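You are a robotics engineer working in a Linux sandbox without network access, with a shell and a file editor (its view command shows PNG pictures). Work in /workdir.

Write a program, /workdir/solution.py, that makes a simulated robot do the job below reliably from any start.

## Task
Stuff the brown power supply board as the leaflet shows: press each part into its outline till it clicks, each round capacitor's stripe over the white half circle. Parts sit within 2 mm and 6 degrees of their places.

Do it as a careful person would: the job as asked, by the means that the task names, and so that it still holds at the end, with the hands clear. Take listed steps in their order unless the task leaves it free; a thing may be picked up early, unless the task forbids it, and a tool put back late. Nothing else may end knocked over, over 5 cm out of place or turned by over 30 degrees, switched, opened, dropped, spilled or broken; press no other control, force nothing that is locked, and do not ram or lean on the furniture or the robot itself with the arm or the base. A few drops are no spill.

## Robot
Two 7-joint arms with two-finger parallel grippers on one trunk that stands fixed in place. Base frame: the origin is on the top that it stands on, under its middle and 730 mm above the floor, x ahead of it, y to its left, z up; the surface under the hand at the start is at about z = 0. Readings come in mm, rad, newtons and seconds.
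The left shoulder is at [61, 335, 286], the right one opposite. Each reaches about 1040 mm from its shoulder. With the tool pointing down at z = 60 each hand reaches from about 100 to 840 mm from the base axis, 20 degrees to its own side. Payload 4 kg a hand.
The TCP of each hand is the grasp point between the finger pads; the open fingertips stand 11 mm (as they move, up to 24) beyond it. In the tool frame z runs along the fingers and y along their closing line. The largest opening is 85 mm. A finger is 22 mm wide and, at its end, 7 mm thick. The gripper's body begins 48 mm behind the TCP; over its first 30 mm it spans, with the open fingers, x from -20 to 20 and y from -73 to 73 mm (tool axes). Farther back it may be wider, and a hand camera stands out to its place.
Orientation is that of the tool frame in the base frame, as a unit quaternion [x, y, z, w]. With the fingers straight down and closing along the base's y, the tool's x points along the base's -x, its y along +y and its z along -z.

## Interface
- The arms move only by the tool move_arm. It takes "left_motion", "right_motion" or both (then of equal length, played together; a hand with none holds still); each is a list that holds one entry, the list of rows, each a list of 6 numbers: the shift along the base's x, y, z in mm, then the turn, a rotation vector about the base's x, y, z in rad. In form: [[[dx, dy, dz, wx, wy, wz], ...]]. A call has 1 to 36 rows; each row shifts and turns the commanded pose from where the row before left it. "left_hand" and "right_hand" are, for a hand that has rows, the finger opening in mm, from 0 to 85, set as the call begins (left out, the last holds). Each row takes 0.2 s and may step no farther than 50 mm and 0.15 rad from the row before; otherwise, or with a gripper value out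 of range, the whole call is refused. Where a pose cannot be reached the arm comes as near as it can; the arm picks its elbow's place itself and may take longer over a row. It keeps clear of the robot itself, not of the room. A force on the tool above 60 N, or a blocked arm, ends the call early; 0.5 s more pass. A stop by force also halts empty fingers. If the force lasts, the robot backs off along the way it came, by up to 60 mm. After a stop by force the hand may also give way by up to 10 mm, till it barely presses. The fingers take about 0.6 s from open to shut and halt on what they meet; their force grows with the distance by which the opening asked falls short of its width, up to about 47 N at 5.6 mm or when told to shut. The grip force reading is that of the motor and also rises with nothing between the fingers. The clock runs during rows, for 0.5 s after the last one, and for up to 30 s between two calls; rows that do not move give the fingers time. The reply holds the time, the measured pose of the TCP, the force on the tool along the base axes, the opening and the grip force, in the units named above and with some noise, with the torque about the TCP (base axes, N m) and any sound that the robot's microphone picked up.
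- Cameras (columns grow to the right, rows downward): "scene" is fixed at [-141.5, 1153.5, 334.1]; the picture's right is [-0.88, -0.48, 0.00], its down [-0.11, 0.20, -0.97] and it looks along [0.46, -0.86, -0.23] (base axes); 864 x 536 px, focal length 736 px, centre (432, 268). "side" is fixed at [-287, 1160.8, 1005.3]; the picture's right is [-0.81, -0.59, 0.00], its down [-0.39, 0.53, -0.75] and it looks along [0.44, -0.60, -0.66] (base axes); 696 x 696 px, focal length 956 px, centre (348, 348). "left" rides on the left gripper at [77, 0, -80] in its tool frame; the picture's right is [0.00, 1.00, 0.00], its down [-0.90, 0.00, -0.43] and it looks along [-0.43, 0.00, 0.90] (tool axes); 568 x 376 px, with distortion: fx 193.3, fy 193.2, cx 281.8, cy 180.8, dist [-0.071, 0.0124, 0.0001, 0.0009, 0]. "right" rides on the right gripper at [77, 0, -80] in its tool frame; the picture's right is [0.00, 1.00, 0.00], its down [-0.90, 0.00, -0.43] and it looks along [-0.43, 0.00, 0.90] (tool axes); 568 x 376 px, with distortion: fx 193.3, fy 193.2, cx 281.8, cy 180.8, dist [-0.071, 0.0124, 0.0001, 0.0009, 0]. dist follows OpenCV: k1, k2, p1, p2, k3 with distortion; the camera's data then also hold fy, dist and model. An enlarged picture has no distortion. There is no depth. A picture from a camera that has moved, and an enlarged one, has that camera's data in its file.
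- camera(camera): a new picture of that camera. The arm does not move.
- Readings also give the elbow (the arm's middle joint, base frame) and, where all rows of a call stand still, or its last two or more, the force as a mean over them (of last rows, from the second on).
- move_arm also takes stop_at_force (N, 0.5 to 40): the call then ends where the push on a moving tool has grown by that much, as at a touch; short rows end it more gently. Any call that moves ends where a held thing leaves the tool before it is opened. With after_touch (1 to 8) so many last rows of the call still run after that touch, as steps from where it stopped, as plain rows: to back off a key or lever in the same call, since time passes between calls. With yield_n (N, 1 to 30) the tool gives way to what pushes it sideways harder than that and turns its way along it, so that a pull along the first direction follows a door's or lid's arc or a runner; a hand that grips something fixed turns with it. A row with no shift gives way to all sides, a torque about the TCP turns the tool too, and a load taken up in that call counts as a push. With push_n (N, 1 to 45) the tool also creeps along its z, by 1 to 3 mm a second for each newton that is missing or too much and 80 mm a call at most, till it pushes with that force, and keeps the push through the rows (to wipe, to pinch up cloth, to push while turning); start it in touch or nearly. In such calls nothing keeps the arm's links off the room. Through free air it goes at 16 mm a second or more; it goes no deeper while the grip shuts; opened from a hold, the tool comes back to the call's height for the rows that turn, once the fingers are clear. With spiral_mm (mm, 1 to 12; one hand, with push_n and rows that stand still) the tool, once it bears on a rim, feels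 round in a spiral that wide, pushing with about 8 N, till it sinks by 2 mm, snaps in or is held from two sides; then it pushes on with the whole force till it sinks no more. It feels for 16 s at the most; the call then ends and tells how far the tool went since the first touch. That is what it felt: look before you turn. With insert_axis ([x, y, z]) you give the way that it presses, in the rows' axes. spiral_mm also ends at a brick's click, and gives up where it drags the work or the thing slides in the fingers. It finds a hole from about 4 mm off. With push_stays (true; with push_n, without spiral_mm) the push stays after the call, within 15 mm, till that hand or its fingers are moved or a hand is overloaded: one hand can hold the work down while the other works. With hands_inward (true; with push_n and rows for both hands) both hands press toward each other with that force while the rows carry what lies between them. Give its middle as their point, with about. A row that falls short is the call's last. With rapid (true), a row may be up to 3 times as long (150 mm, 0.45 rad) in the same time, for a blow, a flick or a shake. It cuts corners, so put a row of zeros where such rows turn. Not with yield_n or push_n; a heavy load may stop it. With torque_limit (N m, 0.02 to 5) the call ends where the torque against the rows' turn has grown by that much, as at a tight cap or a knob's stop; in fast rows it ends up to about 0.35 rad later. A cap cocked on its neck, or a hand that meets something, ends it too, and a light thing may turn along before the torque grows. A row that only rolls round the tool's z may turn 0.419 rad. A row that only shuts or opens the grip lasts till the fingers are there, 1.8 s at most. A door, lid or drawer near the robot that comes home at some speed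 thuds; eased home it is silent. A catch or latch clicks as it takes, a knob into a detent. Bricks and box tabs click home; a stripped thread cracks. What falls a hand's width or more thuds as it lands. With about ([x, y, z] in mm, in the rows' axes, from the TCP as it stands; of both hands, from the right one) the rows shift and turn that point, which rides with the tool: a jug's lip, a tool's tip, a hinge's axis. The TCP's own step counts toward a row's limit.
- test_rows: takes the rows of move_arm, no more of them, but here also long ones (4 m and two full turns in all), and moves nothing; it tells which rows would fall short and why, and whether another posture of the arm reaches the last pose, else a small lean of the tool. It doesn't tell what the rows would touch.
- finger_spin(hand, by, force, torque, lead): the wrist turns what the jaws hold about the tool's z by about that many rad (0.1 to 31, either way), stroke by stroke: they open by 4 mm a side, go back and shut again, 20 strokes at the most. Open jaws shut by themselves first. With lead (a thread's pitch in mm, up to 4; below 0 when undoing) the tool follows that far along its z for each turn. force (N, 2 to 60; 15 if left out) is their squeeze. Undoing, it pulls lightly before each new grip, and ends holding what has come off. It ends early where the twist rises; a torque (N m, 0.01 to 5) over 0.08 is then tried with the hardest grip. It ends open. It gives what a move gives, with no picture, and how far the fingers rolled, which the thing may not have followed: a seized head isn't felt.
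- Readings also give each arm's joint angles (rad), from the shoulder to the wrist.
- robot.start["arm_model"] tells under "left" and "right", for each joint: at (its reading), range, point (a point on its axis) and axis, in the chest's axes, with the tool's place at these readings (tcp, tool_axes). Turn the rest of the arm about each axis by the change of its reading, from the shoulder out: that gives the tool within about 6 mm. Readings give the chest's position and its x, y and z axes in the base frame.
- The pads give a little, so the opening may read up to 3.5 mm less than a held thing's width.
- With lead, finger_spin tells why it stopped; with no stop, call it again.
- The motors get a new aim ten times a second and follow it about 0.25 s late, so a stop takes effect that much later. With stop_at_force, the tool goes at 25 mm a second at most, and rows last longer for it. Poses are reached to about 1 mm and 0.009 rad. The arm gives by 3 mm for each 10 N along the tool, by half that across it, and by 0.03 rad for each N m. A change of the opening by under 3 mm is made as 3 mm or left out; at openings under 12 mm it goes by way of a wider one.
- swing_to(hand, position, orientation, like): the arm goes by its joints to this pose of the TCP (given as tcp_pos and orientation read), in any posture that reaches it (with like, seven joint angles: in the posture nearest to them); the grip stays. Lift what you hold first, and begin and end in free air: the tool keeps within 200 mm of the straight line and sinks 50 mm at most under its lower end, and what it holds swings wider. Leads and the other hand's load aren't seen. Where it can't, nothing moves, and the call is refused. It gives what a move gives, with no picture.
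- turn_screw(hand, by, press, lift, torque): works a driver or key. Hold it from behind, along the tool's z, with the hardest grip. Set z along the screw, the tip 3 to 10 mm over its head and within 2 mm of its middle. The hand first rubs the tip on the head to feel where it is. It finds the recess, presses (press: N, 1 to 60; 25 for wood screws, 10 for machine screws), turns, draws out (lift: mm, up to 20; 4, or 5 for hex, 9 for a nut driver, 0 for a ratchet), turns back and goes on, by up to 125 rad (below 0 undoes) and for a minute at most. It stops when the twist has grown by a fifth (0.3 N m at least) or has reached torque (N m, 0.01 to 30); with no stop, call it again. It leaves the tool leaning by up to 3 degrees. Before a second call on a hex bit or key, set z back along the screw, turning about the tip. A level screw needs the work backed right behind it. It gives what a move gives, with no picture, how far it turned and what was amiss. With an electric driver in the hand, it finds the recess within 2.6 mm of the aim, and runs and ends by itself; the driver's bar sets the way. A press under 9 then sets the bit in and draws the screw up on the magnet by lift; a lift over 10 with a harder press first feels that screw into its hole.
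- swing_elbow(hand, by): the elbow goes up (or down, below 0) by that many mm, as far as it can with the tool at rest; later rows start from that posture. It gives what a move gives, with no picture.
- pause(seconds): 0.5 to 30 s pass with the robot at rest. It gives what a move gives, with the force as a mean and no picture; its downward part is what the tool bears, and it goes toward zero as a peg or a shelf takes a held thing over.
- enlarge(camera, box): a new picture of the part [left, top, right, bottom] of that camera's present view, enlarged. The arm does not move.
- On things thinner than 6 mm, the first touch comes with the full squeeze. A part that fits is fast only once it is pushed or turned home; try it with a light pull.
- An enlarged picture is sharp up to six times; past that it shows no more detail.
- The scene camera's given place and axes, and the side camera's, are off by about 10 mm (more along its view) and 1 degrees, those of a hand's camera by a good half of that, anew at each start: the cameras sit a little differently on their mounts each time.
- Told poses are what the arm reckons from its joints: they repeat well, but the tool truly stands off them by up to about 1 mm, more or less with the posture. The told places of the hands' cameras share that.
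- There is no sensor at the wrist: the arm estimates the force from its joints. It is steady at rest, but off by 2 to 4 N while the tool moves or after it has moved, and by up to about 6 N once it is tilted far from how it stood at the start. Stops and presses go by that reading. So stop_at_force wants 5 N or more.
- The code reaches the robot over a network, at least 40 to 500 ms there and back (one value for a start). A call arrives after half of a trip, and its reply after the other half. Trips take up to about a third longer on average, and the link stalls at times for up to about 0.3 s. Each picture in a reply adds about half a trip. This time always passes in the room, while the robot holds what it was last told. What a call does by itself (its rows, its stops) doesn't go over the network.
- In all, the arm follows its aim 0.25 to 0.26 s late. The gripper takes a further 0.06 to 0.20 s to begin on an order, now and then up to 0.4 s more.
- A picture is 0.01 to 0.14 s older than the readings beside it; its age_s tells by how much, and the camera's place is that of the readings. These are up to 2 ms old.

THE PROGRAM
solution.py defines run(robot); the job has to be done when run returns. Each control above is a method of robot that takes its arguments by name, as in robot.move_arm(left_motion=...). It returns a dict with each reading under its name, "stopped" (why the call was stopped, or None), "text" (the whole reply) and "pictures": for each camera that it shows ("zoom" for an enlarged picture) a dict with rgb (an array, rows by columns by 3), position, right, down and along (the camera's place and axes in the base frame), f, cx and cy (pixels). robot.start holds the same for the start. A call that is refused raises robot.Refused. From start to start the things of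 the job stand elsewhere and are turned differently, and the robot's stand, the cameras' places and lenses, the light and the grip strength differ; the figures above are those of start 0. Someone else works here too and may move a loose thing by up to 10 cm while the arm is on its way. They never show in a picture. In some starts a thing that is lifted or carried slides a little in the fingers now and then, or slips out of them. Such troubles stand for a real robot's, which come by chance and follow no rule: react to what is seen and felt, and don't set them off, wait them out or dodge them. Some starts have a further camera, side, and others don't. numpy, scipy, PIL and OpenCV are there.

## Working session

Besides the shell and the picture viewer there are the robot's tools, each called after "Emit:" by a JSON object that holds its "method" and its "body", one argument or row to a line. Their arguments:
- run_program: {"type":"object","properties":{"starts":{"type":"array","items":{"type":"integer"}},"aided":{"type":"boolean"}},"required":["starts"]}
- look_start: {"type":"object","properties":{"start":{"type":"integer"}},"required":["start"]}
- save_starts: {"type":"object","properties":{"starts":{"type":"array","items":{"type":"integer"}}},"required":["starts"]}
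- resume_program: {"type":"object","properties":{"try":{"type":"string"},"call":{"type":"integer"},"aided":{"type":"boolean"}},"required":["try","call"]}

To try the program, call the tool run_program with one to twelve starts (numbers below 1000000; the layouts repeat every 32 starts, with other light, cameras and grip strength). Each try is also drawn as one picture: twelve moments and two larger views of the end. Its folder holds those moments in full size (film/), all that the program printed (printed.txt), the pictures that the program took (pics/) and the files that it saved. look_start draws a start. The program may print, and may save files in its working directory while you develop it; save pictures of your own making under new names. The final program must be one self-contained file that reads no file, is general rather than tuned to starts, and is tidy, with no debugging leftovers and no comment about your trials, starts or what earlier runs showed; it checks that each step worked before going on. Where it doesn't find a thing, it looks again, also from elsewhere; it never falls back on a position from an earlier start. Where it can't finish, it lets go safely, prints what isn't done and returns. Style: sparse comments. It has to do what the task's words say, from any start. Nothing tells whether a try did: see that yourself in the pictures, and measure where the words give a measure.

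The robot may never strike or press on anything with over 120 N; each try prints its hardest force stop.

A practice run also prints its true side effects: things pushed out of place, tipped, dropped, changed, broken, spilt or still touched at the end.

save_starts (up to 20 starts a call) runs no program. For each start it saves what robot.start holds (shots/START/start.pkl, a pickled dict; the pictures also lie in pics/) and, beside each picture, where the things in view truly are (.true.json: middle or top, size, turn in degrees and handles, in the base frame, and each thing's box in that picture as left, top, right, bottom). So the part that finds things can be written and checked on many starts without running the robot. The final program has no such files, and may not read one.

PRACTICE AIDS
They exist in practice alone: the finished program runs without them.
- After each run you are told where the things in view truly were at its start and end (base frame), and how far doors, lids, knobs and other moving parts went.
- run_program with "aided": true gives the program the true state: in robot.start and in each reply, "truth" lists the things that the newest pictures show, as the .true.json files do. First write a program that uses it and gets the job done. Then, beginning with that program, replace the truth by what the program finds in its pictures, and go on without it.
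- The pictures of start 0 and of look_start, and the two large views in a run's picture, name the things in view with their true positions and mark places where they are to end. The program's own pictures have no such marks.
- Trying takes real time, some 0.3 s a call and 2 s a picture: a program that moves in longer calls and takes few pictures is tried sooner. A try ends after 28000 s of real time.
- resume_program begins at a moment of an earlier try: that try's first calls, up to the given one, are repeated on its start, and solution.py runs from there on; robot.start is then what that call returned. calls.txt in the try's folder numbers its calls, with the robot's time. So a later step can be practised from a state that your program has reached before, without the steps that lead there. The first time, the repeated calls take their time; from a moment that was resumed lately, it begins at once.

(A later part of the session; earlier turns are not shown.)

```bash
cd /workdir && sed -n 520,1020p tmp/final.py
```

```text
        self.colours, self.known = np.zeros((len(NAMES),) + self.depth.shape, 'f4'), set()
        log = cv2.GaussianBlur(np.log(self.rgb + 20), (0, 0), 0.7)
        gx, gy = (cv2.Sobel(log, -1, a, b, scale=1 / 8) for a, b in ((1, 0), (0, 1)))
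        xx, yy, xy = ((a * b).mean(2) for a, b in ((gx, gx), (gy, gy), (gx, gy)))
        self.faint = max(0.018 ** 2, 6 * np.median((xx + yy)[self.depth > 0]) if self.depth.any() else 0)
        self.tensor = np.dstack([xx + yy, xx - yy, 2 * xy])

    def colour(self, index, uv):
        for i in set(np.unique(index)) - self.known:
            self.colours[i] = likeness(self.palette[NAMES[i]], *self.hues)
            self.known.add(i)
        uv = np.clip(uv + 0.5, 0, len(self.depth) - 1).astype(int)
        return self.colours[index, uv[..., 1], uv[..., 0]]

    def shows(self, P, uv):
        return sample(self.depth, uv, nearest=True) > (P - self.pose[:3, 3]) @ self.pose[:3, 2] - 2

    def aspect(self, shape, T, fineness):
        return shape.aspect((self.pose[:3, 3] - apply(T, shape.middle)) @ T[:3, :3], fineness)

    def contours(self, shape, T, sigma):
        """Looks for edges across the shape's own: their points, pixel normals, weights, evidence and offsets in mm."""
        edges = self.aspect(shape, T, 9 if sigma < 0.6 else 4)[1]
        edges = edges[::1 + len(edges) // (500 if sigma < 0.6 else 160)]
        P = apply(T, edges[:, :3])
        uv, ahead, out = self.pixels(np.array([P, P + edges[:, 3:6] @ T[:3, :3].T, P + edges[:, 6:9] @ T[:3, :3].T]))
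        n = unit((ahead - uv)[:, ::-1] * [1, -1])
        n *= np.where(((out - uv) * n).sum(1, keepdims=True) < 0, -1, 1)
        sigma = max(sigma, 0.8 / self.scale)
        steps = np.arange(-int(2.5 * sigma * self.scale + 1.5), int(2.5 * sigma * self.scale + 1.5) + 1)
        line = uv[:, None] + steps[:, None] * n[:, None]
        total, a, b = np.moveaxis(sample(self.tensor, line), 2, 0)
        across = np.sqrt(np.maximum(total + a * (n[:, :1] ** 2 - n[:, 1:] ** 2) + b * 2 * n[:, :1] * n[:, 1:], 0) / 2)
        strength = np.maximum(4 * across ** 2 - 3 * total, 0) / (total + self.faint)
        before, at, after = across[:, :-2], across[:, 1:-1], across[:, 2:]
        offset = (steps[1:-1] + vertex(before, at, after)) / self.scale
        inside = self.colour(edges[:, 10:].astype(int), line[:, 1:-1] - max(1.5, 0.5 * self.scale) * n[:, None])
        evidence = ((at >= before) & (at > after)) * strength[:, 1:-1] * (0.35 + 0.65 * inside)
        evidence *= np.exp(-offset ** 2 / (2 * sigma ** 2))
        offset = (evidence ** 2 * offset).sum(1) / ((evidence ** 2).sum(1) + 1e-9)
        return P, n, edges[:, 9] / edges[:, 9].sum(), self.shows(P, uv), evidence.max(1), offset


def vertex(before, at, after):
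    return np.clip(0.5 * (after - before) / np.maximum(2 * at - before - after, 1e-9), -1, 1)


def sweep(shape, chips, poses, shifts, blur):
    """Scores each pose under each shift roughly. Gives each pose with its best shift, and the score."""
    total = np.zeros((len(poses), len(shifts)))
    for chip in chips:
        chip.pose, size = chip.told, len(chip.depth)
        chip.colour(np.array([p.colour for p in shape.pieces]), np.zeros(2))
        lines = cv2.GaussianBlur(chip.tensor[..., 1:] / (chip.tensor[..., :1] + 2 * chip.faint), (0, 0), blur * chip.scale)
        lines = np.ascontiguousarray(np.moveaxis(lines, 2, 0)) * 2 * blur
        middle = apply(poses[0], shape.middle)
        moves = np.round(chip.pixels(middle + shifts) - chip.pixels(middle)).astype('i4')[:, None]
        for first in range(0, len(poses), 100):
            some = poses[first:first + 100]
            faces, edges = shape.sketch((chip.pose[:3, 3] - middle) @ some[:, :3, :3])
            P, n = apply(some, np.hstack([faces[..., :3], edges[..., :3]])), faces.shape[1]
            uv = chip.pixels(P)
            a, b = unit(chip.pixels(apply(some, edges[..., :3] + edges[..., 3:6])) - uv[:, n:]).astype('f4').transpose(2, 0, 1)
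            at = (np.round(uv) @ [1, size]).astype('i4')[:, None] + moves[..., 0] + size * moves[..., 1]
            shown = chip.depth.take(at, mode='clip') > ((P - chip.pose[:3, 3]) @ chip.pose[:3, 2] - 5).astype('f4')[:, None]
            colour = chip.colours.take(at[..., :n] + faces[:, None, :, 4].astype('i4') * size ** 2, mode='clip')
            cos, sin = (image.take(at[..., n:], mode='clip') * shown[..., n:] for image in lines)
            edge = cos @ (b * b - a * a)[..., None] - sin @ (2 * a * b)[..., None]
            total[first:first + 100] += ((colour - 0.5) * shown[..., :n]).mean(2) + edge[..., 0] / edges.shape[1]
    return frame(None, shifts[total.argmax(1)]) @ poses, total.max(1)


def distinct(shape, poses, scores, count, gap):
    """The best poses whose corners lie some way from those of any better one."""
    corners = apply(poses, shape.middle + shape.reach * np.eye(3))
    free, chosen = np.ones(len(poses), bool), []
    while free.any() and len(chosen) < count:
        chosen.append(np.argmax(np.where(free, scores, -np.inf)))
        free &= norm(corners - corners[chosen[-1]], axis=2).max(1) > gap
    return poses[chosen]


def refine(shape, chips, T, sigmas, anchor=None, play=np.full(6, 50.0), axes=np.eye(3)):
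    """Draws a pose to the edges in the pictures, and each camera by its slack.
    Play is how far it is expected to lie from an anchor, along and about some axes, in mm and degrees."""
    anchor, scale, count = T if anchor is None else anchor, np.r_[1, 1, 1, np.radians([5, 5, 5])], len(chips)
    spread = np.r_[play / np.r_[1, 1, 1, 5, 5, 5], np.repeat([c.slack for c in chips], 3)]
    for chip in chips:
        chip.pose = chip.told
    for sigma in sigmas:
        middle = apply(T, shape.middle)
        away = np.array([middle - apply(anchor, shape.middle), rotvec(T[:3, :3] @ anchor[:3, :3].T)]) @ axes
        away = np.r_[away.ravel() / scale, np.ravel([c.pose[:3, 3] - c.told[:3, 3] for c in chips])]
        stiffness = 0.005 * max(1, sigma / 0.3) ** 2 / spread ** 2
        H, g = np.diag(stiffness + 0.002 * sigma), -stiffness * away
        for i, chip in enumerate(chips):
            P, n, weight, shown, evidence, offset = chip.contours(shape, T, sigma)
            rays = unit(P - chip.pose[:3, 3])
            n = n @ chip.pose[:3, :2].T
            n -= rays * (n * rays).sum(1, keepdims=True)
            J = np.c_[np.c_[n @ axes, np.cross(P - middle, n) @ axes] * scale, np.kron(np.arange(count) == i, -n)]
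            weight = weight * shown * evidence
            H, g = H + (J.T * weight) @ J, g + J.T @ (weight * offset)
        step = np.linalg.solve(H, g)
        T = nudged(T, ((step[:6] * scale).reshape(2, 3) @ axes.T).ravel(), shape.middle)
        for chip, by in zip(chips, step[6:].reshape(-1, 3)):
            chip.pose = shift(*by) @ chip.pose
    return T


def judge(shape, chips, T, sigma=0.3):
    """How well edges and colours agree with a pose; about 1 for a right one in plain view."""
    rows = []
    for chip in chips:
        _, _, length, shown, evidence, _ = chip.contours(shape, T, sigma)
        faces = chip.aspect(shape, T, 9)[0]
        P = apply(T, faces[:, :3])
        uv = chip.pixels(P)
        area = faces[:, 3] / faces[:, 3].sum() * chip.shows(P, uv)
        rows.append([length * shown @ evidence, length @ shown, area @ chip.colour(faces[:, 4].astype(int), uv), area.sum()])
    edge, length, colour, area = np.mean(rows, 0)
    return (edge - 0.2 * length + 0.5 * (colour - 0.6 * area)) / shape.usual / max(length, 0.6) ** 0.7


def read_top(chips, kind, T):
    """Turns a round capacitor's pose onto the cross of its vent, if a picture shows that.
    Also tells how plainly the stripe's ends show on the rim, up to about 1."""
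    r, top = kind.high[0], T @ shift(z=kind.high[2])
    chip = min(chips, key=lambda c: c.pose[:3, 2] @ T[:3, 2])
    if chip.pose[:3, 2] @ T[:3, 2] > -0.35:
        return T, 0
    image = np.log(cv2.GaussianBlur(chip.rgb[..., 0], (0, 0), 0.7) + 8)

    def shade(tries, P):
        return sample(image, chip.pixels(apply(top @ frame(None, tries * [1, 1, 0]) @ turn(Z, tries[:, 2]), P)))

    cross = apply(turn(Z, [0, 90, 180, 270]), grid(np.linspace(0.14, 0.48, 4) * r, [-0.65, 0, 0.65], [0])).reshape(-1, 3)
    tries = grid(np.linspace(-1, 1, 9), np.linspace(-1, 1, 9), np.arange(-45, 45, 4))
    for step in (0.5, 0.2, 0.08, 0):
        lines = shade(tries, cross).reshape(len(tries), 4, -1, 3)
        arms = (np.minimum(lines[..., 0], lines[..., 2]) - lines[..., 1]).mean(2)
        best, depth = tries[arms.sum(1).argmax()], np.sort(arms[arms.sum(1).argmax()])[1]
        tries = best + step * grid(*[range(-2, 3)] * 3) * [0.25, 0.25, 4]
    if depth < 0.1:
        return T, 0
    rim = lathe([(share * r, -0.15) for share in (0.77, 0.82, 0.87)], grid([-STRIPE, STRIPE], [-9, -6, 6, 9]).sum(1))
    ends = np.minimum(np.diff(shade(best[None], rim).reshape(3, 2, 2, 2).mean((0, 3)))[:, 0] * [1, -1], 0.5)
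    return T @ turn(Z, best[2]), max(ends.min() + ends.mean(), 0)


# The robot

MOUNT = aimed([-0.4305, 0, 0.9026], [-0.9026, 0, -0.4305], [77, 0, -80])
HAND_BALLS = np.array([(0, 0, 6, 24), (0, 22, -28, 28), (0, -22, -28, 28), (0, 42, -70, 33), (0, -42, -70, 33),
                       (0, 0, -115, 44), (81, 0, -98, 28), (-45, 0, -100, 27), (58, 24, -154, 32),
                       (58, -24, -154, 32)], float)
ARM_RADII = np.r_[np.full(7, 56), np.full(6, 48), np.full(4, 45)]
FRAME_SOLIDS = [Solid(46, 46, (0, 80), radius=46), Solid((-135, 68), 30, (76, 103)),
                Solid(17, 17, (0, 900), shift(-12, 0, 90) @ turn(Y, -14)),
                Solid(49, 49, (0, 230), shift(60, 330), 49), Solid(49, 49, (0, 230), shift(60, -330), 49)]
KEEP_OFF = FRAME_SOLIDS + [FRAME_SOLIDS[2].moved(np.eye(4), 26)]
SWIVELS = np.array([0, 0.35, -0.35, 0.75, -0.75])


def fingertip(opening):
    return np.sqrt(57.5 ** 2 - (37 - (85.4 - opening) / 2) ** 2) - 33


def finger_solids(opening):
    tip, h = fingertip(opening), opening / 2
    return [Solid(x, (side * (h + near), side * (h + far)), (tip - top, tip - end))
            for x, near, far, top, end in [(11, 0, 7, 38, 0), (8, 7, 13.5, 40, 6), (14, 0, 33, 55, 38)]
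            for side in (1, -1)]


def hand_solids(opening):
    return finger_solids(opening) + [
        Solid(19, opening / 2 + 41 - 0.1 * opening, (-55, fingertip(opening) - 55)),
        Solid(20, 62 + 0.14 * opening, (-100, -55)), Solid(39, 39, (-260, -100), radius=39),
        Solid((62, 100), 17, (-116, -81)), Solid((36, 72), 10, (-126, -103)),
        Solid((-57, -33), 18, (-121, -81)), Solid((35, 81), 46, (-169, -139))]


class Rig:
    """Moves the arms clear of the room and of each other, and takes pictures."""

    def __init__(self, robot):
        self.robot, self.state, self.heard = robot, robot.start, ''
        self.chain = {h: Chain(robot.start['arm_model'][h], robot.start['chest position']) for h in HANDS}
        self.mount = {h: MOUNT for h in HANDS}
        self.lens = {h: robot.start['pictures'][h] for h in HANDS}
        self.white = {h: np.ones(3) for h in HANDS}
        self.room, self.load, self.focus = [], {h: None for h in HANDS}, np.array([350, 200, 0])
        self.rest = {h: self.chain[h].sign * [side * 0.75, 0.1, 0, 2.0, 0, 1.04, 0] for h, side in zip(HANDS, (1, -0.3))}

    def pose(self, hand):
        return frame(Rot.from_quat(self.state[hand + '_orientation']).as_matrix(), self.state[hand + '_tcp_pos'])

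    def joints(self, hand):
        return np.array(self.state[hand + '_joint angles'])

    def force(self, hand):
        return np.array(self.state[hand + '_contact_force'])

    def opening(self, hand):
        return self.state[hand + '_grip_width']

    def call(self, name, **arguments):
        self.state = getattr(self.robot, name)(**arguments)
        self.heard += ''.join(line for line in self.state['text'].lower().splitlines() if 'heard' in line)
        for hand in HANDS:
            if self.load[hand]:
                self.focus = self.pose(hand)[:3, 3]
            if self.opening(hand) < 4:
                self.load[hand] = None
        return self.state['stopped']

    def holding(self, hand):
        """The part in a hand, in the tool's frame."""
        if self.load[hand] is None:
            raise Trouble('a part slipped out')
        return self.load[hand]

    def rows(self, hand, rows, opening=None, **options):
        if opening is not None:
            options[hand + '_hand'] = float(np.clip(opening, 0, 85))
        return self.call('move_arm', **{hand + '_motion': [np.asarray(rows, float).tolist()]}, **options)

    def step(self, hand, by, pace=40, rest=1, **options):
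        by = np.r_[by, np.zeros(6 - len(by))]
        count = int(min(36 - rest, max(1, np.ceil(norm(by[:3]) / pace), np.ceil(norm(by[3:]) / 0.12))))
        return self.rows(hand, [by / count] * count + [np.zeros(6)] * rest, **options)

    def line(self, hand, goal, pace=40, rest=1, **options):
        now = self.pose(hand)
        by = np.r_[goal[:3, 3] - now[:3, 3], rotvec(goal[:3, :3] @ now[:3, :3].T)]
        return self.step(hand, by, pace, rest, **options)

    def fingers(self, hand, opening, rest=4):
        return self.rows(hand, np.zeros((rest, 6)), opening)

    def balls(self, hand, Q):
        T, P, _ = self.chain[hand].forward(Q)
        links = [P[:, a, None] + np.linspace(0, 1, n, endpoint=last)[:, None] * (P[:, b] - P[:, a])[:, None]
                 for a, b, n, last in [(1, 3, 7, False), (3, 5, 6, False), (5, 6, 4, True)]]
        load = self.load[hand]
        balls = np.vstack([HAND_BALLS, HAND_BALLS[0] if load is None else np.r_[load.middle, load.kind.reach]])
        return np.concatenate(links + [apply(T, balls[:, :3])], 1), np.r_[ARM_RADII, balls[:, 3]]

    def solids(self, hand):
        P = self.chain[hand].forward(self.joints(hand))[1][0]
        links = [Solid(r, r, (-r, norm(P[b] - P[a]) + r), aimed(P[b] - P[a], X + 0.3 * Y, P[a])) for a, b, r in [(1, 3, 52), (3, 5, 46)]]
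        return links + [s.moved(self.pose(hand)) for s in hand_solids(self.opening(hand))]

    def gaps(self, hand, Q, other=None, at_work=False):
        """How far each posture keeps from the room, the robot and the other arm, by default in its rest."""
        P, r = self.balls(hand, Q)
        arm, bulk = np.s_[2:len(ARM_RADII) if at_work else None], np.r_[13:len(ARM_RADII), len(ARM_RADII) + 3:len(r) - 1]
        gap = np.minimum((clearance(self.room + KEEP_OFF, P[:, arm], 120) - r[arm]).min(1),
                         (clearance(FRAME_SOLIDS, P[:, bulk], 120) - r[bulk]).min(1))
        gap = np.minimum(gap, (norm(P[:, :5, None] - P[:, None, 13:], axis=3) - r[:5, None] - r[13:]).min((1, 2)))
        beside, radii = self.balls(OTHER[hand], self.rest[OTHER[hand]] if other is None else other)
        return np.minimum(gap, (norm(P[:, :, None] - beside[0], axis=3) - r[:, None] - radii).min((1, 2)) - 10)

    def postures(self, hand, goals, margin=12, other=None, travel=1.0):
        """The best posture for each goal, and its cost, which is infinite where there is none."""
        chain, goals = self.chain[hand], np.reshape(goals, (-1, 4, 4))
        Q = chain.guesses(goals, SWIVELS)
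        cost = 2.5 * np.abs(SWIVELS).repeat(2) + np.tile([0, 2.5], len(SWIVELS))
        cost = cost + travel * np.abs(Q - self.joints(hand)).max(2)
        edge = np.minimum(Q - chain.low, chain.high - Q)
        cost = cost + 6 * np.maximum(0.35 - edge, 0).sum(2) + 4 * np.maximum(0.3 - np.abs(Q[..., 5]), 0)
        i, j = np.nonzero(edge.min(2) > 0.03)
        fine = np.zeros(cost.shape, bool)
        if len(i):
            Q[i, j], ok = chain.solve(goals[i], Q[i, j], rounds=7)
            fine[i, j] = ok & (self.gaps(hand, Q[i, j], other) > margin)
        cost[~fine] = np.inf
        return Q[np.arange(len(Q)), cost.argmin(1)], cost.min(1)

    def follow(self, hand, q, goal):
        """The postures on a straight line of the tool from a posture to a goal, or None if it can't follow it."""
        chain = self.chain[hand]
        begin = chain.forward(q)[0][0]
        far, angle = apart(begin, goal)
        path = [q]
        for T in between(begin, goal, np.linspace(0, 1, int(max(far / 30, angle / 10)) + 2)[1:]):
            q, ok = chain.solve(T, path[-1], margin=0.04, rounds=8)
            if not ok[0]:
                return None
            path.append(q[0])

    def route(self, hand, goal, margin=22):
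        chain, start, other = self.chain[hand], self.joints(hand), self.joints(OTHER[hand])
        ends = np.array([start, goal])
        slack = np.minimum(self.gaps(hand, ends, other) - 4, margin)

        def free(a, b):
            Q = np.linspace(a, b, int(np.abs(a - b).max() / 0.05) + 3)
            away = np.abs(Q[:, None] - ends).max(2)
            return (self.gaps(hand, Q, other) > np.minimum((slack + 40 * away).min(1), margin)).all()

        if free(start, goal):
            return [goal]
        seeds = np.repeat([start, goal, ends.mean(0)], 4, 0)
        raised = chain.forward(seeds)[0]
        raised[:, :3, 3] += np.tile([(0, 0, 50), (0, 0, 130), (-60, 0, 220), (60, 0, 220)], (3, 1))
        nodes = np.vstack([ends, chain.solve(raised, seeds)[0]])
        for spread in (0, 0.3, 0.6):
            more = nodes[RANDOM.integers(len(nodes), size=int(spread * 80))]
            more = np.clip(more + RANDOM.normal(0, spread, more.shape), chain.low + 0.1, chain.high - 0.1)
            nodes = np.vstack([nodes, more])
            nodes = nodes[(np.arange(len(nodes)) < 2) | (self.gaps(hand, nodes, other) > slack.min())]
            length, checked = norm(nodes[:, None] - nodes, axis=2) + 0.5, set()
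            for _ in range(120):
                total, before = dijkstra(length, indices=0, return_predecessors=True)
                if np.isinf(total[1]):
                    break
                way = [1]
                while way[0]:
                    way.insert(0, before[way[0]])
                for edge in zip(way, way[1:]):
                    if edge not in checked and not free(*nodes[list(edge)]):
                        length[edge] = 0
                        break
                    checked.add(edge)
                else:
                    return list(nodes[way[1:]])
        return None

    def swing(self, hand, goal, depth=0):
        chain, start = self.chain[hand], self.joints(hand)
        path = chain.forward(np.linspace(start, goal, 15))[0]
        P = path[:, :3, 3]
        wide = P[[0, -1], 2].min() - P[:, 2].min() > 25 or norm(P - np.linspace(P[0], P[-1], 15), axis=1).max() > 130
        if not wide or depth > 2:
            try:
                return self.call('swing_to', hand=hand, position=P[-1].tolist(), like=goal.tolist(),
                                 orientation=Rot.from_matrix(path[-1, :3, :3]).as_quat().tolist())
            except self.robot.Refused:
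                if depth > 1:
                    return next(filter(None, (self.line(hand, T, rest=0) for T in path[2::4])), None)
        return self.swing(hand, (start + goal) / 2, depth + 1) or self.swing(hand, goal, depth + 1)

    def park(self, hand):
        """Sends an arm to its rest, and first the other one if that is in its way."""
        for h in [hand] if self.route(hand, self.rest[hand]) else [OTHER[hand], hand]:
            self.travel(h, self.rest[h], shove=False)

    def travel(self, hand, q, shove=True):
        """Goes to a posture through free air. The other arm makes room if it is empty."""
        goal, other = self.chain[hand].forward(q)[0][0], OTHER[hand]
        if np.abs(q - self.joints(hand)).max() < 0.02:
            return
        shove, Q = shove and self.load[other] is None, np.linspace(self.joints(hand), q, 12)[2:]
        blocked = shove and (self.gaps(hand, Q, self.joints(other)) < np.minimum(self.gaps(hand, Q), 45) - 1).any()
        way = None if blocked else self.route(hand, q)
        if way is None and shove:
            self.park(other)
            way = self.route(hand, q)
        if way is None:
            raise Trouble(f'the {hand} arm finds no free way')
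        for posture in way:
            stopped = self.swing(hand, posture)
            if stopped:
                raise Trouble(f'the {hand} arm was stopped: {stopped}')
        far, angle = apart(self.pose(hand), goal)
        if far > 8 or angle > 3:
            raise Trouble(f'the {hand} arm fell short')

    def reach(self, hand, goals, extra=0):
        """Goes to the cheapest of some poses, and tells which."""
        Q, cost = self.postures(hand, goals)
        cost = cost + extra
        best = np.argmin(cost)
        if np.isinf(cost[best]):
            raise Trouble(f'the {hand} arm does not reach there')
        self.travel(hand, Q[best])
        return best

    def viewpoints(self, hand, target, sights, distance, rolls=range(0, 360, 30)):
        """Tool poses from which the hand's camera looks at a point along given lines of sight."""
        sights = unit(np.reshape(sights, (-1, 3)))
        cameras = aimed(sights, X + 0.3 * Y, target - distance * sights)
        return (cameras[:, None] @ turn(Z, np.array(rolls)) @ turn(X, -14) @ inv(self.mount[hand])).reshape(-1, 4, 4)

    def picture(self, hand, box=None):
        reply = self.robot.camera(camera=hand) if box is None else self.robot.enlarge(camera=hand, box=box)
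        data = reply['pictures'][hand if box is None else 'zoom']
        axes = Rot.from_matrix(np.stack([data['right'], data['down'], data['along']], 1)).as_matrix()
        tool = frame(axes @ MOUNT[:3, :3].T, self.pose(hand)[:3, 3])
        view = View(data['rgb'], data['f'], (data['cx'], data['cy']), tool @ self.mount[hand], data.get('dist'))
        view.hand, view.tool, view.white = hand, tool, self.white[hand]
        view.solids = self.solids(hand) + self.solids(OTHER[hand]) + FRAME_SOLIDS
        return view

    def close_ups(self, hand, P, zoom=6):
        """Enlarged pictures that together cover some points."""
        lens = self.lens[hand]
        wide = View(lens['rgb'], lens['f'], (lens['cx'], lens['cy']), self.pose(hand) @ self.mount[hand], lens.get('dist'))
        size = np.array(wide.rgb.shape[1::-1])
        pixels, half = np.clip(wide.pixels(P), 0, size), size / zoom / 2
        spans = []
        for low, high, h, limit in zip(pixels.min(0), pixels.max(0), half, size):
            count = int(np.ceil((high - low - 0.15 * h) / (1.85 * h)))
            middles = np.linspace(low + h, high - h, count) if count > 1 else [(low + high) / 2]
            spans.append(np.clip(middles, h, limit - h))
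        return [self.picture(hand, [int(round(v)) for v in (*(m - half), *(m + half))]) for m in grid(*spans)]

    def glance(self, hand, place, reach):
        far = norm(place - apply(self.pose(hand), self.mount[hand][:3, 3]))
        return self.close_ups(hand, place[None], zoom=min(6, 0.85 * far / (reach + 10)))[0]


# The board, and the cameras' mounts as measured on its holes

BOARD_SIZE, BOARD_TOP = np.array([250, 170]), 30.3


def slant(bearings, tilts):
    """Directions that lean from straight down, in degrees."""
    a, b = np.radians(grid(np.atleast_1d(bearings), np.atleast_1d(tilts))).T
    return np.stack([np.cos(a) * np.sin(b), np.sin(a) * np.sin(b), -np.cos(b)], 1)


def board_outline(view):
    xs, ys = np.arange(50, 700, 2.0), np.arange(-500, 900, 2.0)
    image, seen = view.flat(shift(z=BOARD_TOP), xs, ys)
    r, g, b = np.log(image + 8.0).transpose(2, 0, 1)
    mask = (seen & (r - g > 0.08) & (r - g < 0.65) & (g - b > 0.28)).astype('u1')
    mask = cv2.morphologyEx(mask, cv2.MORPH_CLOSE, np.ones((3, 3)))
    mask = cv2.drawContours(mask, cv2.findContours(mask, cv2.RETR_EXTERNAL, cv2.CHAIN_APPROX_SIMPLE)[0], -1, 1, -1)
    mask = cv2.morphologyEx(mask, cv2.MORPH_OPEN, cv2.getStructuringElement(cv2.MORPH_ELLIPSE, (29, 29)))
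    for contour in cv2.findContours(mask, cv2.RETR_EXTERNAL, cv2.CHAIN_APPROX_SIMPLE)[0]:
        corners = cv2.boxPoints(cv2.minAreaRect(contour))[:, ::-1] * 2 + [xs[0], ys[0]]
        long, short = sorted(np.diff(corners[:3], axis=0), key=norm, reverse=True)
        if np.allclose([norm(long), norm(short)], BOARD_SIZE, rtol=0.13) and 4 * cv2.contourArea(contour) > 0.7 * BOARD_SIZE.prod():
            return aimed(Z, np.r_[short * np.sign(short[0]), 0], np.r_[corners.mean(0), BOARD_TOP])
    return None


def dark_holes(view, board, step=0.25, half=8):
    """Where the picture shows dark dots in light rings, on the board's plane."""
    xs, ys = np.arange(-160, 160, step), np.arange(-120, 120, step)
    image, seen = view.flat(board, xs, ys)
    blue = image[..., 2].astype('f4')
    radius = norm(np.mgrid[-half:half + 1, -half:half + 1], axis=0) * step
    disc = radius < 1.8
    pattern = cv2.GaussianBlur((radius > 1.15).astype('f4'), (0, 0), 1.2)
    pattern, disc = (pattern - pattern[disc].mean()) * disc, (disc / disc.sum()).astype('f4')
    spread = np.sqrt(np.maximum(cv2.filter2D(blue ** 2, -1, disc) - cv2.filter2D(blue, -1, disc) ** 2, 0) + 20)
    match = cv2.filter2D(blue, -1, pattern / norm(pattern)) / spread * np.sqrt(disc.max())
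    match *= cv2.erode(seen.astype('u1'), np.ones((21, 21)), borderValue=0)
    i, j = np.nonzero((match == cv2.dilate(match, np.ones((11, 11)))) & (match > 0.68))
    fine = [vertex(match[i - a, j - b], match[i, j], match[i + a, j + b]) for a, b in ((1, 0), (0, 1))]
    return np.c_[xs[i] + fine[0] * step, ys[j] + fine[1] * step]


def match_holes(view, board):
    """Pairs the board's holes with pixels."""
    dots = dark_holes(view, board)
    best, guesses = (np.zeros((0, 3)), np.zeros((0, 2))), []
    if len(dots) < 8:
        return best
    for scale in np.arange(0.86, 1.15, 0.02):
        scaled = (dots - dots.mean(0)) * scale + dots.mean(0)
        shifts = (HOLES[:, None, :2] - scaled).reshape(-1, 2)
        shifts = shifts[norm(shifts, axis=1) < 45]
        votes = (norm(shifts[:, None] - shifts, axis=2) < 2.2).sum(1)
        guesses += [(votes[i], scaled + shifts[i]) for i in np.argsort(-votes)[:2]]
    for _, moved in sorted(guesses, key=lambda g: -g[0])[:6]:
        for tolerance in (2.4, 2.2, 1.8, 1.2, 0.8):
            gap = norm(moved[:, None] - HOLES[:, :2], axis=2)
            near, close = gap.argmin(1), gap.min(1) < tolerance
            if close.sum() < 8:
                break
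            A = np.c_[dots, np.ones(len(dots))]
            moved = A @ np.linalg.lstsq(A[close], HOLES[near[close], :2], rcond=None)[0]
        if close.sum() >= max(8, len(best[0]) + 1):
            best = HOLES[near[close]], view.pixels(apply(board, np.c_[dots, np.zeros(len(dots))][close]))
    return best


def adjust(stations, board):
    """The mounts of the cameras and the pose of the board that best explain the holes seen."""
    scale = np.r_[np.ones(3), np.full(3, 0.01)]
    start = frame(board[:3, :3], np.r_[board[:2, 3], BOARD_TOP])
    prior = np.r_[[12, 12, 12, 1.5, 1.5, 1.5] * 2, 30, 30, 0.4, 0.1, 0.1, 10, [0.3, 0.3, 0.3, 0.05, 0.05, 0.05] * len(stations)]

    def unpack(v):
        v = v.reshape(-1, 6) * scale
        return {h: nudged(MOUNT, v[i]) for i, h in enumerate(HANDS)}, nudged(start, v[2]), v[3:]

    def errors(v):
        mounts, board, offsets = unpack(v)
        out = [v / prior]
        for station, offset in zip(stations, offsets):
            for view, holes, pixels in station:
                view.pose = nudged(view.tool, offset) @ mounts[view.hand]
                miss = (view.pixels(apply(board, holes)) - pixels).ravel() / 0.35
```

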